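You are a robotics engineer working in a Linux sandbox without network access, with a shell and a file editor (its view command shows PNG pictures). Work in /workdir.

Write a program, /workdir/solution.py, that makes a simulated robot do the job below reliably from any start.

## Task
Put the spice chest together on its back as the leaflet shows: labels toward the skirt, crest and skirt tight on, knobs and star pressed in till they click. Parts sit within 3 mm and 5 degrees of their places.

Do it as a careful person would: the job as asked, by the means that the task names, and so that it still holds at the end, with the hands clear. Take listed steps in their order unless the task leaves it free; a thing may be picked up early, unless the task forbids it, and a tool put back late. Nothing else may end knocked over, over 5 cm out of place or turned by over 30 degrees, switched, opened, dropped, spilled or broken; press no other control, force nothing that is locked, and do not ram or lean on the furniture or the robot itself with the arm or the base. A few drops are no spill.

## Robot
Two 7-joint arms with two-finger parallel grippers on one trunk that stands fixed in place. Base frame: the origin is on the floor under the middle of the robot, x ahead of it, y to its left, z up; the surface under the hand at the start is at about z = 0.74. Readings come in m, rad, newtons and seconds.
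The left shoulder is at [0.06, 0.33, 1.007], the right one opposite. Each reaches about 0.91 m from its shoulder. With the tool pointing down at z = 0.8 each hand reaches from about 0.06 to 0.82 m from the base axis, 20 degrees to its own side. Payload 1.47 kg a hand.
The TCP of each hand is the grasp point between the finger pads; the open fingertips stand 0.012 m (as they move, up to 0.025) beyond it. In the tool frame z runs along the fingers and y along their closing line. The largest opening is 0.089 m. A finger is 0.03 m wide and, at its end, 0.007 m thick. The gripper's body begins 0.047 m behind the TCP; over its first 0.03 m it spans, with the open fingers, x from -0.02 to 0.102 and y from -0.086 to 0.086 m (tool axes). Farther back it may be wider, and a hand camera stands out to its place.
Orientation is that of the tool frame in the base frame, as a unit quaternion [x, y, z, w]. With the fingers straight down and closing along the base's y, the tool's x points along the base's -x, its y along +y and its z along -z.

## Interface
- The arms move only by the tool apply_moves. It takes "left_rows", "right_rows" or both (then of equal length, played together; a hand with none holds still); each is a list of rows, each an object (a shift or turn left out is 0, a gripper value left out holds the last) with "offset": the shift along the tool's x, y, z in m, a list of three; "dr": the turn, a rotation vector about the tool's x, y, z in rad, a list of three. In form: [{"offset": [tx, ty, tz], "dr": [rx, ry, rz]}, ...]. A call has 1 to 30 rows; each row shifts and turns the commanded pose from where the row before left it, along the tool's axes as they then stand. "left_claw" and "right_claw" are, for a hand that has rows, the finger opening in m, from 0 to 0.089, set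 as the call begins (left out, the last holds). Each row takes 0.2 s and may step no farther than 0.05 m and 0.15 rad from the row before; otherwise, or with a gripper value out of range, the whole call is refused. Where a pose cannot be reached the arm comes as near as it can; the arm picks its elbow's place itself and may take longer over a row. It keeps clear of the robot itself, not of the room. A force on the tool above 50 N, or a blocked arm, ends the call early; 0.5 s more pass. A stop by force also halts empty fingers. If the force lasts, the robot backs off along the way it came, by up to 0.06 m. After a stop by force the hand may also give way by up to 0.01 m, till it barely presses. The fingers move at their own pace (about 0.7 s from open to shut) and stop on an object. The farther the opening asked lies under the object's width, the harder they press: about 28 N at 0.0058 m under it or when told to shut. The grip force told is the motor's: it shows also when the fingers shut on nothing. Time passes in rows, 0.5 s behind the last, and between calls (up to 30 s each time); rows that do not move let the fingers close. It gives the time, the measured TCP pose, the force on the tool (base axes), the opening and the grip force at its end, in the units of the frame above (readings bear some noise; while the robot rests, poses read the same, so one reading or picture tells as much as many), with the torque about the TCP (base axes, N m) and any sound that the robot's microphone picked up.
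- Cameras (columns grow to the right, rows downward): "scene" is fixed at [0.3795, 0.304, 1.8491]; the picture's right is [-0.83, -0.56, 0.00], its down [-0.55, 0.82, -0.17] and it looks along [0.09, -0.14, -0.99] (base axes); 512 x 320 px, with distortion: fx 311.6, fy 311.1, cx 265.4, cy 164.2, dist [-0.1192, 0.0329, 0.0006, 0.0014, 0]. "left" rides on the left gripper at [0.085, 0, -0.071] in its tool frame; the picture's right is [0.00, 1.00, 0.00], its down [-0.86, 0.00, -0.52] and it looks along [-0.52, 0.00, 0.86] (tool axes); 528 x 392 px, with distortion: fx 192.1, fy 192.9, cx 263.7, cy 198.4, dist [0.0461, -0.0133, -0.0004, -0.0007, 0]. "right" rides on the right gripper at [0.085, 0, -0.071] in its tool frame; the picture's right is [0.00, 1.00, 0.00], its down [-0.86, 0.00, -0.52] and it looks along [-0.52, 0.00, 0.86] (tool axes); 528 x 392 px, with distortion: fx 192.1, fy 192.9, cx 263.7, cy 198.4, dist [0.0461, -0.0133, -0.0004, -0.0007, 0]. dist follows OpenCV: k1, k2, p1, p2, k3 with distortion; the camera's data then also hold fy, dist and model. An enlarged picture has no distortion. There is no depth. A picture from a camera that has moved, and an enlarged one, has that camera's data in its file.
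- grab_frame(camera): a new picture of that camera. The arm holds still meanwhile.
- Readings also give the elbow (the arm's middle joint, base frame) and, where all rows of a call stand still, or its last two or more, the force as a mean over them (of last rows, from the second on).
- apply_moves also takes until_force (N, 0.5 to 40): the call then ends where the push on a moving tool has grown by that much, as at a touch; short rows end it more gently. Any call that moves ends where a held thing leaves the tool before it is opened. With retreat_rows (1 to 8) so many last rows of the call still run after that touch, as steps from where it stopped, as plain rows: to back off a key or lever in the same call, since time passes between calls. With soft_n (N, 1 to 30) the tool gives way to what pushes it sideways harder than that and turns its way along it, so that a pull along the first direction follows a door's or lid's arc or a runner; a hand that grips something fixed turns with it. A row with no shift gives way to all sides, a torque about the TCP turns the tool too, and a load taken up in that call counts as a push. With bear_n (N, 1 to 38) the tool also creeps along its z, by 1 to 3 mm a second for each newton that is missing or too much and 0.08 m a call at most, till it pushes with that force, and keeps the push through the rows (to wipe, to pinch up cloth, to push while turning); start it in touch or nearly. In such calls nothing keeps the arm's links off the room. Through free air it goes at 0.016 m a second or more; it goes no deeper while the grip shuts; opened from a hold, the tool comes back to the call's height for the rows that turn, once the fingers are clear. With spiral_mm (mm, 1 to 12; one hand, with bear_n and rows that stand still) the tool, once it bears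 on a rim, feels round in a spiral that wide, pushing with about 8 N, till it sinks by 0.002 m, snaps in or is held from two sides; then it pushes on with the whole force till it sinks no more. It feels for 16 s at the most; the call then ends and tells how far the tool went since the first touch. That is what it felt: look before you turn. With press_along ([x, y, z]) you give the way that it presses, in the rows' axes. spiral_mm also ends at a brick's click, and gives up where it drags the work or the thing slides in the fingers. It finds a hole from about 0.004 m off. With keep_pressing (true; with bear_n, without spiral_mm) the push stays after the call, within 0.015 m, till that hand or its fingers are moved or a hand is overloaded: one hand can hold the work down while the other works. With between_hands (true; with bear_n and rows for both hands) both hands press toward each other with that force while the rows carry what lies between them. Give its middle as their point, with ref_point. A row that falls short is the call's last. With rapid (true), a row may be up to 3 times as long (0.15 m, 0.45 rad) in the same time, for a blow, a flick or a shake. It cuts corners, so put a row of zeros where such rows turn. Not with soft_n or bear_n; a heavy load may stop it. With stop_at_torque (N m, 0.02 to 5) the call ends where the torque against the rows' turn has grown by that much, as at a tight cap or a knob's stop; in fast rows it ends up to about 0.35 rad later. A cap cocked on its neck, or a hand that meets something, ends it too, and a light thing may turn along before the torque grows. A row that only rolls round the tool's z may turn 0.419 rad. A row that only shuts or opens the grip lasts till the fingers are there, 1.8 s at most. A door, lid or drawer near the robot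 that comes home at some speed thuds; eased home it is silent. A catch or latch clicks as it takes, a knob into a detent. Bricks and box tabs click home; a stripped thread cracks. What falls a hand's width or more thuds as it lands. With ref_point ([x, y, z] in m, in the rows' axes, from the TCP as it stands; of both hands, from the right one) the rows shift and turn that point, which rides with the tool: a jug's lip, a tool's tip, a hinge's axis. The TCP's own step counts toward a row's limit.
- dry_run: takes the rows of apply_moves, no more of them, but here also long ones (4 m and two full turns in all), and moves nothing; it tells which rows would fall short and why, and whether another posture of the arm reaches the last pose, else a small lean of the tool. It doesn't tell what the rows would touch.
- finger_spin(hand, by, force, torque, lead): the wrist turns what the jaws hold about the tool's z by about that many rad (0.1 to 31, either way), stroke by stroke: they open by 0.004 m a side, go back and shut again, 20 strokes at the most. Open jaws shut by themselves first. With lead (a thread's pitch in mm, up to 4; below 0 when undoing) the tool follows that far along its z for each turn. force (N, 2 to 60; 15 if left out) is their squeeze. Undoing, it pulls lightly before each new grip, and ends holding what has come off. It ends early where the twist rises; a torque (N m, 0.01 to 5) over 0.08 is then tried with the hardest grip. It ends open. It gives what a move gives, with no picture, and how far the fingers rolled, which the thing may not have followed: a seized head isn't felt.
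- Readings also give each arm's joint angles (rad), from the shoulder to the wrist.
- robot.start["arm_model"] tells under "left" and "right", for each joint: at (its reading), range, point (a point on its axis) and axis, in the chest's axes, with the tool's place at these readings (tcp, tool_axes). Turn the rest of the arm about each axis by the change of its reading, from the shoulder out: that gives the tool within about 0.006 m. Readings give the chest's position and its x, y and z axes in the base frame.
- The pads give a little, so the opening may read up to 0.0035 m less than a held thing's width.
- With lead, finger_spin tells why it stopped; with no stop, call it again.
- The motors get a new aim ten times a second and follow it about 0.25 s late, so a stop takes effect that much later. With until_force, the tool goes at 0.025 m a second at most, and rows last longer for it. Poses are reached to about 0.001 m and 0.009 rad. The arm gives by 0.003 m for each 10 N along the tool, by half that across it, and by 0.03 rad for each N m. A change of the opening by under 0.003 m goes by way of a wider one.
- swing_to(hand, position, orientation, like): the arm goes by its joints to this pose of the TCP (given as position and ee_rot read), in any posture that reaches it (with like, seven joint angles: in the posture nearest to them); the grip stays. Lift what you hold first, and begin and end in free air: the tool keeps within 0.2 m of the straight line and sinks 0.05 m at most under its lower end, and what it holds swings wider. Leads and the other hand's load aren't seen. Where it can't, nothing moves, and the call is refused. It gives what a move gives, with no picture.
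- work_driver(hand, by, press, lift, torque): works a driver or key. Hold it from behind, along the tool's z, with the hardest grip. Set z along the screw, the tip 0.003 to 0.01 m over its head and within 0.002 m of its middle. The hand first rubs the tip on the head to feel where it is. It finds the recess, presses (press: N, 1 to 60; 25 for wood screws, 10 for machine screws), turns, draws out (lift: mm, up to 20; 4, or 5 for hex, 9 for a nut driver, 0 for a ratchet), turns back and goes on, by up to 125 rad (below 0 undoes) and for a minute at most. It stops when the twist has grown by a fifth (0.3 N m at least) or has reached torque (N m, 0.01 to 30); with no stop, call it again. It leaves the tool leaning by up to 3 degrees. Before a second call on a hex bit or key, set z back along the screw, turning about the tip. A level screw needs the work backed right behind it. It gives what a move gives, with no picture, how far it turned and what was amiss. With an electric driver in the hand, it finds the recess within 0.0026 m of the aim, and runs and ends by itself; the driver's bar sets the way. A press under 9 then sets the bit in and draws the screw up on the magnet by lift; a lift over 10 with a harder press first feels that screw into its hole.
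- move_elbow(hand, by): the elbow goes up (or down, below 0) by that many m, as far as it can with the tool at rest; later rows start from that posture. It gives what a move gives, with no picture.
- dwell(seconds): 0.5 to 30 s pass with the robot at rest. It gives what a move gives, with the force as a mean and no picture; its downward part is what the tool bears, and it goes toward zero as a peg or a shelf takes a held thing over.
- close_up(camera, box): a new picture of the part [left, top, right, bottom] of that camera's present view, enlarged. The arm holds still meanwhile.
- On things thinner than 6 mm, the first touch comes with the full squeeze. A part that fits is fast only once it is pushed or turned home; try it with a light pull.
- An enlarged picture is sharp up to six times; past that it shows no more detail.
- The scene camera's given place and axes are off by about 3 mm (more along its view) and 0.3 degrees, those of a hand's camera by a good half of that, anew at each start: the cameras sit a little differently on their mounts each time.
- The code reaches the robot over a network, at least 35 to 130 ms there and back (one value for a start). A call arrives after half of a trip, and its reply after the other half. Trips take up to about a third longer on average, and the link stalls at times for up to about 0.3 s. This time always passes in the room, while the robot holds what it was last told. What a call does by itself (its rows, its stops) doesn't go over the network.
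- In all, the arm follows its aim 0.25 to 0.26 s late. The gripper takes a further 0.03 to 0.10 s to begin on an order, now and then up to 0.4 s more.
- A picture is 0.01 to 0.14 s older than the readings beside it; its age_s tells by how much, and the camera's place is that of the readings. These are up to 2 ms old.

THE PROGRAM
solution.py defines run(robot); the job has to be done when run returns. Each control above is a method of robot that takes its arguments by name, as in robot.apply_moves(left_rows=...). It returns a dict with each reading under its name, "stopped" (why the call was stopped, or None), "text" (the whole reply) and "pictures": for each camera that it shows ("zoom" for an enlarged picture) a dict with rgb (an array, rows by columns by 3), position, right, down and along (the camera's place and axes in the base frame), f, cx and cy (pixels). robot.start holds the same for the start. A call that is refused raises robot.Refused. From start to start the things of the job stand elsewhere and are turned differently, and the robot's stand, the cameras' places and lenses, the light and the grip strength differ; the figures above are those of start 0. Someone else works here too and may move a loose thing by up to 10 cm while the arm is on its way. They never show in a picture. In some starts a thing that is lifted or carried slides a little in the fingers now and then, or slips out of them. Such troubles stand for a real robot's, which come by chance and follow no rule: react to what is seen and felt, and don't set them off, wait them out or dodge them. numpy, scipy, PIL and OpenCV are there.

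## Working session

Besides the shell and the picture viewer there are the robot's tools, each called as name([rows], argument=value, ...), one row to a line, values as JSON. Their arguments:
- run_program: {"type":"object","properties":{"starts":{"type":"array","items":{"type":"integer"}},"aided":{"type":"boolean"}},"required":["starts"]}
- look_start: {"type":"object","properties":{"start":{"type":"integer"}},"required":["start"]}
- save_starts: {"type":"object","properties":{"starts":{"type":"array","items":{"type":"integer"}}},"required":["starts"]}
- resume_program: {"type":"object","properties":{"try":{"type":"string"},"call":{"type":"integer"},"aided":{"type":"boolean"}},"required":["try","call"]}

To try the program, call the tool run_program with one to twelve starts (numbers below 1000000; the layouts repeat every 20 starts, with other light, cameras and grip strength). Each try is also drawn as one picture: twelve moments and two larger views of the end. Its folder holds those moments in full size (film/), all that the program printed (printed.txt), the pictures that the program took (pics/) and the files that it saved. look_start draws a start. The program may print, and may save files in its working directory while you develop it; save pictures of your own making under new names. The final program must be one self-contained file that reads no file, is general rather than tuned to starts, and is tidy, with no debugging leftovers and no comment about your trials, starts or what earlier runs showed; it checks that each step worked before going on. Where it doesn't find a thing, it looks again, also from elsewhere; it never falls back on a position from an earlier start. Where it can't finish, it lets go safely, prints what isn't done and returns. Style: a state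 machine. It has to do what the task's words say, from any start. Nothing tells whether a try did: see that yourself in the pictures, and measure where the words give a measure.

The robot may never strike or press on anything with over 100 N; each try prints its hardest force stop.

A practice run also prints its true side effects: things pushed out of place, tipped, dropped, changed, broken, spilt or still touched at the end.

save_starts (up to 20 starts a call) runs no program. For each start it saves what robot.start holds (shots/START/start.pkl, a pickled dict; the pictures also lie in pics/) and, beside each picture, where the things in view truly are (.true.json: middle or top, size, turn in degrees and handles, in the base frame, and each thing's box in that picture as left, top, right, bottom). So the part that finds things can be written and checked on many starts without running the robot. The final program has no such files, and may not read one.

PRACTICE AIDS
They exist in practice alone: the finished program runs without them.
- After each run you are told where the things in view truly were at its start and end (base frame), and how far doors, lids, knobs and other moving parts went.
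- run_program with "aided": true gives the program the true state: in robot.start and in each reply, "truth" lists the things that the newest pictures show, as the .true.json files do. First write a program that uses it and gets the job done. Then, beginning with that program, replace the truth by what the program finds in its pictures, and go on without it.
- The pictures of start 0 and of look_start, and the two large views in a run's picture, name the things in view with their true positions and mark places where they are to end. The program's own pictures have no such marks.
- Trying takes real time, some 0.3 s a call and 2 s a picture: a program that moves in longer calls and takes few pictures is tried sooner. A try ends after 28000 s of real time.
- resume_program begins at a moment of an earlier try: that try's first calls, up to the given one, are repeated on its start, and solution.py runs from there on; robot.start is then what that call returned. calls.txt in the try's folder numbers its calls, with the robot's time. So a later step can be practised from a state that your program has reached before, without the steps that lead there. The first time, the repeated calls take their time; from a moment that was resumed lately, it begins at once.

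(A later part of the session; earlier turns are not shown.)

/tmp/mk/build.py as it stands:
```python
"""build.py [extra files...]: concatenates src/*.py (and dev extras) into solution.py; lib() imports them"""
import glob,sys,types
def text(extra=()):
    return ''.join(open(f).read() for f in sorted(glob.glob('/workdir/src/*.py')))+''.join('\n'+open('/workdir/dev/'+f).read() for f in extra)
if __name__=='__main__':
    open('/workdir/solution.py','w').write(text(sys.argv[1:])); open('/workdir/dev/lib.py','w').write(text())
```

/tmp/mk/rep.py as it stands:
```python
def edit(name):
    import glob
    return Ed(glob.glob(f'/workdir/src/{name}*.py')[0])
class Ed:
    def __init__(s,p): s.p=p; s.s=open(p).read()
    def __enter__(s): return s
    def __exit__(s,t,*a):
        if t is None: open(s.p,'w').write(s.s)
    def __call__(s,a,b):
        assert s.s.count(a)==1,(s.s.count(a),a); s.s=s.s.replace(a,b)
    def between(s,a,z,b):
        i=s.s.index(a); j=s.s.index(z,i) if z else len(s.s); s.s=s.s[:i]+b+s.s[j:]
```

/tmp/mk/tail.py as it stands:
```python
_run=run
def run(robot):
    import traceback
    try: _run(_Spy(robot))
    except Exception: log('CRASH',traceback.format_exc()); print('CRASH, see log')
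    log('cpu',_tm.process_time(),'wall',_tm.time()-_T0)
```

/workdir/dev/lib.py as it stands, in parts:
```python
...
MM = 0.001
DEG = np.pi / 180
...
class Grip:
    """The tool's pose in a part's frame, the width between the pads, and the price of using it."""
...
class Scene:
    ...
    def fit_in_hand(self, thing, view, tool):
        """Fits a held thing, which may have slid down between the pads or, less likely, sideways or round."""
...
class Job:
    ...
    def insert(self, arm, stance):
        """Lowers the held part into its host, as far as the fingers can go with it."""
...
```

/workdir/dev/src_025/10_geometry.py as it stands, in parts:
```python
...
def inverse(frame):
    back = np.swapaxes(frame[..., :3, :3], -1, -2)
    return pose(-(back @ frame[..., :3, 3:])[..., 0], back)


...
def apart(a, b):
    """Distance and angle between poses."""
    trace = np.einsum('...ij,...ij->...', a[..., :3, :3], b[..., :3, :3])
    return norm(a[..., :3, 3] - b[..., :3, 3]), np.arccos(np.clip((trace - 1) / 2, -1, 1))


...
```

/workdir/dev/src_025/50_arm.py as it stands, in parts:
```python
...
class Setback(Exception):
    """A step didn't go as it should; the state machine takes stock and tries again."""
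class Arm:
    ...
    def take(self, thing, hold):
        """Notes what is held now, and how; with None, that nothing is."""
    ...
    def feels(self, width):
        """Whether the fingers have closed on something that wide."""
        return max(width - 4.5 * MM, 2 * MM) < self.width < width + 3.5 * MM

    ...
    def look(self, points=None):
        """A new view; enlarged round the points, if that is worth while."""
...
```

```bash
cd /workdir; for s in 113 110 100; do n=$(grep -n "GRIP star" runs/025_start$s/log.txt | head -1 | cut -d: -f1); sed -n "$((n-1)),$((n+10))p" runs/025_start$s/log.txt | cut -c1-170; echo; done; sed -n 303,340p runs/025_start155/log.txt | cut -c1-190; sed -n 55,70p src/55_parts.py; sed -n 195,215p src/30_shapes.py
```

```text
[ 541 c313]     trk star v 84 ok 0.84 0.51 (-0.7 0.4 -0.0 0.0 0.0 -0.2)
[ 541 c313] GRIP star l tool (377.5 -62.7 774.0 -0.9 0.0) lift 0.00 open 59.18 cost 0.92 table 
[ 544 c314]     . apply l 8   F (-0.6 0.5 0.0) T (0.1 -0.3 0.0) w 59.40 off (0.1 0.1 0.8)
[ 546 c315]     . apply l 1   F (0.2 0.7 0.7) T (-0.1 -0.2 -0.2) w 38.90 off (-0.2 0.4 0.8)
[ 547 c316] CARRY star
[ 558 c321]     hand star v 85 ok 0.86 0.56 (-0.3 0.8 0.5 0.0 -0.4 -7.5) lean 0.55
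[ 558 c322]     trk crest v 86 ok 0.67 0.91 (1.0 0.7 0.4 -0.0 -0.0 0.0)
[ 558 c322] PLACE star l tool (450.7 242.0 782.7 -153.7 0.3) lift 0.00 open 44.90 cost 0.12 crest GOAL
[ 562 c323]     . apply l 7   F (0.0 1.1 0.5) T (-0.4 0.0 0.0) w 38.90 off (-1.1 -0.3 9.7)
[ 564 c324]     . apply l 7  ['heard: snap'] F (-1.1 -0.2 4.6) T (-0.8 -0.3 -0.7) w 38.90 off (-0.3 -0.2 0.1)
[ 566 c327]     trk crest v 87 ok 0.75 0.88 (0.3 0.3 0.3 -0.0 -0.0 0.3)
[ 566 c327] PUSH crest

[ 469 c277]     trk star v 77 ok 0.88 0.88 (0.5 -0.9 -0.1 -0.0 -0.0 0.2)
[ 469 c277] GRIP star l tool (377.5 340.5 774.1 67.3 0.0) lift 0.00 open 52.90 cost 0.12 table 
[ 471 c278]     . apply l 8   F (0.0 -0.3 -0.5) T (-0.2 -0.1 -0.1) w 53.30 off (0.2 -0.3 -0.1)
[ 473 c279]     . apply l 1   F (0.7 0.0 0.2) T (-0.3 0.2 0.0) w 38.00 off (0.1 -0.3 0.0)
[ 474 c280] CARRY star
[ 482 c284]     hand star v 78 ok 0.85 0.75 (-0.1 -0.4 -0.0 0.0 0.1 -0.2) lean 0.20
[ 482 c285]     trk crest v 79 ok 0.76 0.92 (-0.7 -0.5 0.3 -0.0 0.0 -0.0)
[ 482 c285] PLACE star l tool (614.7 181.1 782.3 -31.7 0.1) lift 0.00 open 44.90 cost 0.12 crest GOAL
[ 486 c286]     . apply l 7   F (0.5 -0.2 0.2) T (-0.2 0.0 0.0) w 38.00 off (-0.6 -1.4 9.1)
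[ 488 c287]     . apply l 7  ['heard: snap'] F (1.6 -0.6 2.9) T (0.4 -0.4 0.4) w 38.00 off (-0.7 -0.2 -0.2)
[ 490 c290]     trk crest v 80 ok 0.76 0.85 (0.1 0.0 0.6 0.0 0.0 -0.2)
[ 490 c290] APPROACH knob

[ 411 c254]     trk star v 72 ok 0.86 0.72 (-0.3 -0.6 -0.1 -0.0 0.0 -0.4)
[ 411 c254] GRIP star l tool (520.0 61.2 774.1 60.9 0.0) lift 0.00 open 52.90 cost 0.12 table 
[ 414 c255]     . apply l 8   F (-0.6 -0.5 0.7) T (-0.1 -0.4 0.1) w 53.30 off (-0.5 -0.1 0.4)
[ 415 c256]     . apply l 1   F (-0.3 0.3 -0.5) T (0.1 0.2 0.5) w 38.00 off (-0.5 -0.0 0.5)
[ 416 c257] CARRY star
[ 424 c261]     hand star v 73 ok 0.84 0.84 (0.1 -0.3 0.5 0.0 0.3 0.4) lean 0.49
[ 424 c262]     trk crest v 74 ok 0.67 0.85 (0.8 1.7 -0.2 0.0 -0.0 0.0)
[ 424 c262] PLACE star l tool (603.8 220.9 782.6 -17.9 0.4) lift 0.00 open 44.90 cost 0.00 crest GOAL
[ 428 c263]     . apply l 7   F (-0.3 0.6 1.2) T (0.1 -0.2 0.0) w 38.00 off (-0.5 -1.0 8.9)
[ 430 c264]     . apply l 7 stopped in row 6 (left hand): the force on the tool changed by as much  F (-0.7 -1.1 -0.1) T (0.3 0.1 0.1) w 38.00 off (-0.3 -0.6 5.6)
[ 436 c265]     . apply l 30   F (0.4 0.6 0.5) T (0.1 0.1 -0.1) w 38.00 off (0.2 -0.5 3.7)
[ 437 c266]     . apply l 3   F (0.0 -0.2 2.7) T (-0.3 -0.1 -0.1) w 38.00 off (0.2 -0.7 0.7)

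[ 559 c331] APPROACH star
[ 562 c334]     trk star v 95 ok 0.84 0.95 (0.1 0.1 0.5 0.1 -0.0 0.0)
[ 562 c334] GRIP star l tool (583.6 83.5 770.8 -94.4 45.0) lift 0.00 open 54.90 cost 1.41 table 
[ 566 c335]     . apply l 14   F (-0.5 -0.1 0.4) T (0.2 -0.1 0.1) w 55.10 off (-0.2 -0.4 -0.5)
[ 568 c336]     . apply l 1   F (0.0 -0.2 -1.4) T (0.2 0.0 -0.1) w 40.20 off (-0.2 -0.2 -0.6)
[ 569 c337] CARRY star
[ 580 c342]     hand star v 96 ok 0.74 0.76 (-0.3 0.6 0.5 0.9 1.2 1.2) lean 1.31
[ 580 c343]     trk crest v 97 ok 0.70 0.89 (1.8 0.5 -0.7 0.0 -0.0 0.2)
[ 580 c343] PLACE star l tool (600.5 430.3 782.5 72.8 45.9) lift 4.16 open 46.90 cost 0.80 crest GOAL
[ 583 c344]     . apply l 7   F (-0.4 -0.3 0.1) T (-0.3 -0.2 0.1) w 38.90 off (0.3 -0.7 8.8)
[ 585 c345]     . apply l 4 stopped in row 4 (left hand): the force on the tool changed by as much  F (-1.4 0.0 0.9) T (0.1 0.2 -0.2) w 37.10 off (-0.2 -0.3 5.5)
[ 585 c346]     fit crest v 98 ok 0.74 0.76 (0.2 0.2 0.2 -0.0 0.0 0.1)
[ 587 c349]     trk crest v 99 ok 0.64 0.90 (0.4 -0.1 0.3 -0.0 0.0 -0.2)
[ 587 c349]     fit star v 99 BAD 0.45 0.44 (-1.8 -0.0 0.8 -0.1 0.8 1.7)
[ 599 c357]     fit star v 101 BAD 0.31 0.46 (0.2 -0.2 -2.2 0.1 0.1 3.3)
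[ 599 c357] SETBACK star : it is not in its place
[ 599 c357] SEARCH star
[ 606 c361]     found star (597.9 418.6 753.4 -142.5 4.8)
[ 606 c361]     fit star v 103 BAD 0.35 0.48 (0.3 -0.7 -2.6 -0.3 -0.2 2.9)
[ 606 c361] APPROACH star
[ 613 c363]     trk star v 104 ok 0.75 0.83 (-1.1 -0.1 -0.1 0.1 0.1 -1.1)
[ 613 c363]     now star (598.7 418.1 753.2 72.9 0.0)
[ 613 c363] GRIP star l tool (596.8 418.7 787.3 72.9 0.0) lift 0.00 open 52.90 cost 0.12 table 
[ 615 c364]     . apply l 8   F (-0.3 -0.3 0.5) T (-0.1 -0.1 0.1) w 52.80 off (-0.6 -0.0 -1.2)
[ 617 c365]     . apply l 1   F (0.2 0.4 0.1) T (0.2 0.3 -0.4) w 38.40 off (-0.6 -0.1 -1.2)
[ 618 c366] CARRY star
[ 621 c369]     hand star v 105 ok 0.83 0.66 (-0.6 -0.0 -1.5 -0.0 0.1 0.4) lean 0.27
[ 621 c370]     trk crest v 106 ok 0.66 0.89 (-0.7 -0.0 0.0 -0.0 -0.0 0.1)
[ 621 c370] PLACE star l tool (596.0 418.3 783.0 56.6 0.1) lift 0.00 open 44.90 cost 0.12 crest GOAL
[ 624 c371]     . apply l 6   F (0.5 -0.1 0.4) T (-0.2 0.1 -0.2) w 38.40 off (0.1 0.3 8.5)
[ 626 c372]     . apply l 7 stopped in row 7 (left hand): the force on the tool changed by as much ['heard: snap'] F (0.9 0.7 -0.1) T (0.8 0.6 0.0) w 38.40 off (0.2 0.7 1.9)
[ 628 c375]     trk crest v 107 ok 0.65 0.87 (-0.6 0.3 -0.0 -0.0 -0.0 0.2)
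[ 628 c375] APPROACH knob
[ 634 c379]     trk knob v 108 ok 0.87 0.93 (0.5 -0.1 0.1 0.0 -0.0 0.0)
[ 634 c379] GRIP knob l tool (445.2 161.5 776.6 57.3 0.0) lift 0.00 open 34.10 cost 0.00 table 
[ 637 c380]     . apply l 9   F (0.0 -0.3 0.9) T (0.0 0.1 0.2) w 33.50 off (-0.4 -0.4 0.3)
[ 638 c381]     . apply l 1   F (0.6 0.6 -0.1) T (-0.1 0.1 0.1) w 19.20 off (-0.0 -0.3 0.5)
[ 639 c382] CARRY knob
        grips += pinches((0, 0, 20), 19.1, 0, tilts, depth, side, 0.01 * abs(side) + 0.04 * (8.5 - depth))
    return Kind(knob_shape(), 12, ((72, 0), (90, 0), (137, 0), (180, 0)), grips, (Z, 0, 30), (1, 2, 3))


def star_kind():
    """The star is gripped between one point and two or, where it stands on edge, between two opposite points."""
    grips = pinches((0, 2, 14), 37.9, (0, 180), 0, 4)
    grips += pinches((0, 2, 17), 37.9, (0, 180), (-15, 0, 15), 3.5, cost=0.1)
    grips += pinches((0, 2, 15), 37.9, (0, 180), either_way(30, 90), 6, cost=0.4)
    for height, tilts, side in (15, (30, 45, 60), 9), (10, (150,), -7):
        for sign in (-1, 1):
            grips += pinches((0, 6.5, height), 39.9, (90, 270), np.multiply(sign, tilts), 4.5, sign * side, 0.4)
    return Kind(star_shape(), 5, ((28.5, 0), (90, 0), (180, 0)), grips, (Z, 8, 30), (1, 2))


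def board_kind(outline, marks=()):

def knob_shape():
    head = lathe([(5.5, 12.5), (9.7, 16), (9.7, 24.5), (6, 28)], 'dark')
    return Shape([head, lathe([(6.75, 8), (5.5, 12.5)], 'dark'), peg_solid()], 1.5)


def star_shape():
    outline = [(r * np.sin(a), r * np.cos(a)) for r, a in zip([21, 9.5] * 5, np.arange(10) * 36 * DEG)]
    points = [prism([outline[i - 1], outline[i], outline[i + 1]], (8, 20), 'cream') for i in range(0, 10, 2)]
    return Shape([prism(outline[1::2], (8, 20), 'cream')] + points + [peg_solid()], 1.8)


RACK_SLOTS = (44, 0, -44)
RACK_DEPTH = 14 * MM


def rack_shape():
    rails = [box(40, (slot + 3.5 * s, slot + 11 * s), (8, 22), 'wood') for slot in RACK_SLOTS for s in (-1, 1)]
    return Shape([box(40, 58, (0, 8), 'wood')] + rails, 6)
```

```bash
cd /workdir; cat > /tmp/e.py <<'EOF'
import sys
sys.path.insert(0,'/workdir/dev')
from rep import edit
with edit('80') as r:
    r("""so it is gripped anew unless it is seen clearly.
        \"\"\"
        if not arm.feels(arm.hold.width):
            raise Setback('it is no longer held as it was')
        fit = self.scene.fit_in_hand(self.part, arm.look(self.part.corners + np.array([[[-0.01]], [[0.01]]])), arm.tool)
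        if fit.good:
            arm.take(self.part, Grip(inverse(fit.frame) @ arm.tool, arm.hold.width))
        elif self.part is self.scene.star and self.moves[self.part] < 5:
            self.must_stop = True
""", """so it is gripped anew unless it is seen to sit square.
        \"\"\"
        part = self.part
        if not arm.feels(arm.hold.width):
            raise Setback('it is no longer held as it was')
        fit = self.scene.fit_in_hand(part, arm.look(part.corners + np.array([[[-0.01]], [[0.01]]])), arm.tool)
        square = fit.good and apart(fit.frame, part.frame)[1] < 2.5 * DEG
        if fit.good:
            arm.take(part, Grip(inverse(fit.frame) @ arm.tool, arm.hold.width))
        if part is self.scene.star and not square and self.moves[part] < 5:
            self.must_stop = True
""")
    r("""        spot, snug = stance.spot, self.part in self.scene.dividers
        leeway""", """        spot, snug, width = stance.spot, self.part in self.scene.dividers, arm.width
        leeway""")
    r("""            raise Setback('it met something above its place')
""", """            raise Setback('it met something above its place')
        if self.part is self.scene.star and abs(arm.width - width) > 0.5 * MM and not self.clicked:
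            raise Setback('it has turned in the fingers')
""")
EOF
python /tmp/e.py; grep -n "def apart" -A8 src/10_geometry.py; grep -n "width" src/50_arm.py; grep -n "def plan" -A45 src/65_planner.py | head -90
```

```text
80:def apart(a, b):
81-    """Distance and angle between poses."""
82-    trace = np.einsum('...ij,...ij->...', a[..., :3, :3], b[..., :3, :3])
83-    return norm(a[..., :3, 3] - b[..., :3, 3]), np.arccos(np.clip((trace - 1) / 2, -1, 1))
84-
85-
86-def lean(frame):
87-    """Angle between a frame's z axis and the vertical."""
88-    return np.arccos(np.clip(frame[..., 2, 2], -1, 1))
31:        self.width = reply[side + '_grip_width']
49:    def feels(self, width):
51:        return max(width - 4.5 * MM, 2 * MM) < self.width < width + 3.5 * MM
108:    def grip(self, width):
109:        self.play(self.aim[None], claw=width)
139:        view.hands = [(Hand.at(arm.width), arm.tool) for arm in self.rig.arms]
226:    def plan(self, part, goals, must_stop=False):
227-        """The next stance for a part on its way to one of the goals, or None if there is no way."""
228-        with part.by_itself():
229-            surroundings = Surroundings(self.scene, [part])
230-        starts = [] if part.held else self.starts(part)
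231-
232-        def search(stops, limit):
233-            if stops or goals:
234-                routes = Routes(part, self.arms, surroundings, starts, stops, goals, self.shunned)
235-                return routes.next_stance(must_stop, limit)
236-
237-        return search([], 1.1) or search(self.stops(part), np.inf if part.held or must_stop else NO_WAY)
238-
239-    def starts(self, part):
240-        """The part's pose, and those that closing fingers can push it into.
241-
242-        A divider jams if it is leaned far in its rack, so there the arm rather stretches out fully.
243-        """
244-        racked = part.host is self.scene.rack
245-        axis, most = part.kind.give[:2] if lean(part.frame) < 0.2 else (part.frame[2, :3], part.kind.give[2])
246-        pivot = shift(z=RACK_DEPTH / 2) if racked else pose(part.shape.middle)
247-        reach = Chain.FULL_REACH if racked else Chain.WRIST_REACH
248-        return [Spot(part.frame @ pivot @ turn(axis, share * most * DEG) @ inverse(pivot), depth=RACK_DEPTH * racked,
249-                     cost=cost + 0.2 * (share != 0) + (1.2 if racked else 0.6) * abs(share),
250-                     room=room + 0.045 * abs(share) * most * DEG, reach=reach)
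251-                for share in (np.linspace(-1, 1, 29 if racked else 7) if most else [0])
252-                for room, cost in ((GRIP_ROOM, 0), (TIGHT_ROOM, 0.2))]
253-
254-    def room(self, part):
255-        """A map of how far the table is free for a part."""
256-        free = self.scene.bare & (self.scene.heights([part]) <= TABLE)
257-        tops = Relief.points(np.s_[:, :], TABLE + part.shape.corners[:, 2].max())
258-        for frame, zone in self.reserved if part not in self.scene.dividers else []:
259-            free &= ~within(place(inverse(frame), tops), zone)
260-        return Relief.inside(free)
261-
262-    def shove(self, part):
263-        """The arm, and the way of its shut fingers, to push a part toward free table. None if there is no way."""
264-        scene, room = self.scene, self.room(part)
265-        solid = cv2.erode(np.maximum(scene.heights([part]), scene.unknown), np.ones((5, 5), np.uint8))
266-        outline = place(part.frame, part.shape.edges[::2, 0])
267-        level = max(part.middle[2] - 3 * MM, TABLE + 1.5 * MM) + fingertip(0)
268-        ways, fees = [], []
269-        for heading in product(shift(*part.middle[:2], level), part.bearings, turn(Z, np.radians([0, -20, 20]))):
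270-            ahead, aside, _ = place(inverse(heading), outline).T
271-            touch = ahead[np.abs(aside) < 0.02].min() - 12 * MM
```

```bash
cd /workdir; for d in runs/025_* runs/024_*; do echo $d $(awk '/GRIP star/{f=1} /(APPROACH knob|PRESS star|PUSH|SETBACK)/{f=0} f' $d/log.txt | grep -oE " w [0-9.]+|PLACE|GRIP" | tr '\n' ' ' | sed 's/ w / /g; s/  */ /g' | cut -c1-150); done; python dev/build.py dbg.py tail.py; awk 'length>120' src/*.py; cd dev; timeout 550 python mock.py 0:20:7 > /tmp/mock.txt 2>&1; tail -5 /tmp/mock.txt | cut -c1-200
```

```text
runs/025_start100 GRIP 53.30 38.00 PLACE 38.00 38.00 38.00 38.00
runs/025_start103 GRIP 53.20 38.00 PLACE 38.00 38.00 38.00 38.00
runs/025_start104 GRIP 57.20 38.80 PLACE 38.20 37.90
runs/025_start106 GRIP 52.40 38.00 PLACE 38.00 38.00
runs/025_start110 GRIP 53.30 38.00 PLACE 38.00 38.00
runs/025_start111 GRIP 53.00 38.30 PLACE 38.30 38.30 38.30 38.30
runs/025_start112 GRIP 53.20 37.80 PLACE 37.80 37.80 37.80 37.80
runs/025_start113 GRIP 59.40 38.90 PLACE 38.90 38.90
runs/025_start154 GRIP 53.20 38.00 PLACE 38.00 38.00
runs/025_start155 GRIP 52.40 35.60 PLACE 35.60 GRIP 55.10 40.20 PLACE 38.90 37.10 GRIP 52.80 38.40 PLACE 38.40 38.40
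runs/025_start158 GRIP 53.20 37.80 PLACE 37.80 37.80
runs/025_start159 GRIP 53.00 38.20 PLACE 38.20 38.20
runs/024_start81 GRIP 53.20 38.00 PLACE 38.00 38.00
runs/024_start82 GRIP 54.90 39.90 PLACE 39.90 39.90
runs/024_start84 GRIP 56.80 38.20 PLACE 38.20 38.20
runs/024_start85 GRIP 52.50 37.90 PLACE 37.90 37.90 37.90 37.90 GRIP 30.10 15.30 PLACE 14.80 GRIP 21.80 6.20 PLACE 6.20 6.20 6.20 6.20 GRIP 52.40 38.10 PLACE 38.10 38.
runs/024_start87 GRIP 53.40 38.10 PLACE 38.10 38.10 GRIP 29.80 14.90 PLACE 14.90 GRIP 52.30 38.20 PLACE 38.20 38.20
runs/024_start88 GRIP 54.60 39.60 PLACE 39.60 39.60
runs/024_start89 GRIP 53.20 38.20 PLACE 38.20 38.20 38.20 38.20
runs/024_start92 GRIP 52.50 38.00 PLACE 38.00 38.00 38.00 38.00 GRIP 70.90 55.90 PLACE 55.90 GRIP 53.10 38.10 PLACE 38.10 38.10
runs/024_start93 GRIP 58.60 38.90 PLACE 38.90 38.90 44.40
runs/024_start95 GRIP 52.40 36.30 PLACE 36.30 GRIP 55.20 40.00 PLACE 40.00 40.00
runs/024_start96 GRIP 44.90 38.00 PLACE 38.00 GRIP 29.30 14.90 PLACE 14.90 GRIP 21.70 6.00 PLACE 6.00 6.00 6.00 6.00 0.00 0.00 0.00 0.00 GRIP 21.40 5.80 PLACE 5.80 5.8
runs/024_start97 GRIP 53.40 38.00 PLACE 38.00 38.00 GRIP 49.40 34.10 PLACE 34.10 GRIP 53.40 38.00 PLACE 38.00 38.00
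7 time 778 calls 344 pics 137 cpu {'CHOOSE': 4, 'APPROACH': 6, 'CARRY': 6, 'PLACE': 5, 'PUSH': 2}
   red*:l star*:l case:l long:l short:l^23 short:l^23 skirt:l crest:l blue:r^8 <30>green:r30^14 <15>cream*:r15 cream:r^8 red:l^8 <15>brown:r15^23 <15>yellow:r15^23 star:l knob:l knob:l <15>knob:r15 kn
The spice chest is put together.
14 time 758 calls 335 pics 129 cpu {'CHOOSE': 3, 'APPROACH': 4, 'CARRY': 5, 'PLACE': 4, 'PUSH': 2}
   case:l long:l short:l^22 short:l^22 crest:l skirt:l <30>red:l30^14 brown:l^8 <15>yellow:l15^11 <15>cream:r15^23 blue:r^20 <30>green*:r30 green:l^20 star:l knob:l <15>knob:r15 knob:l <15>knob:r15 <1
```

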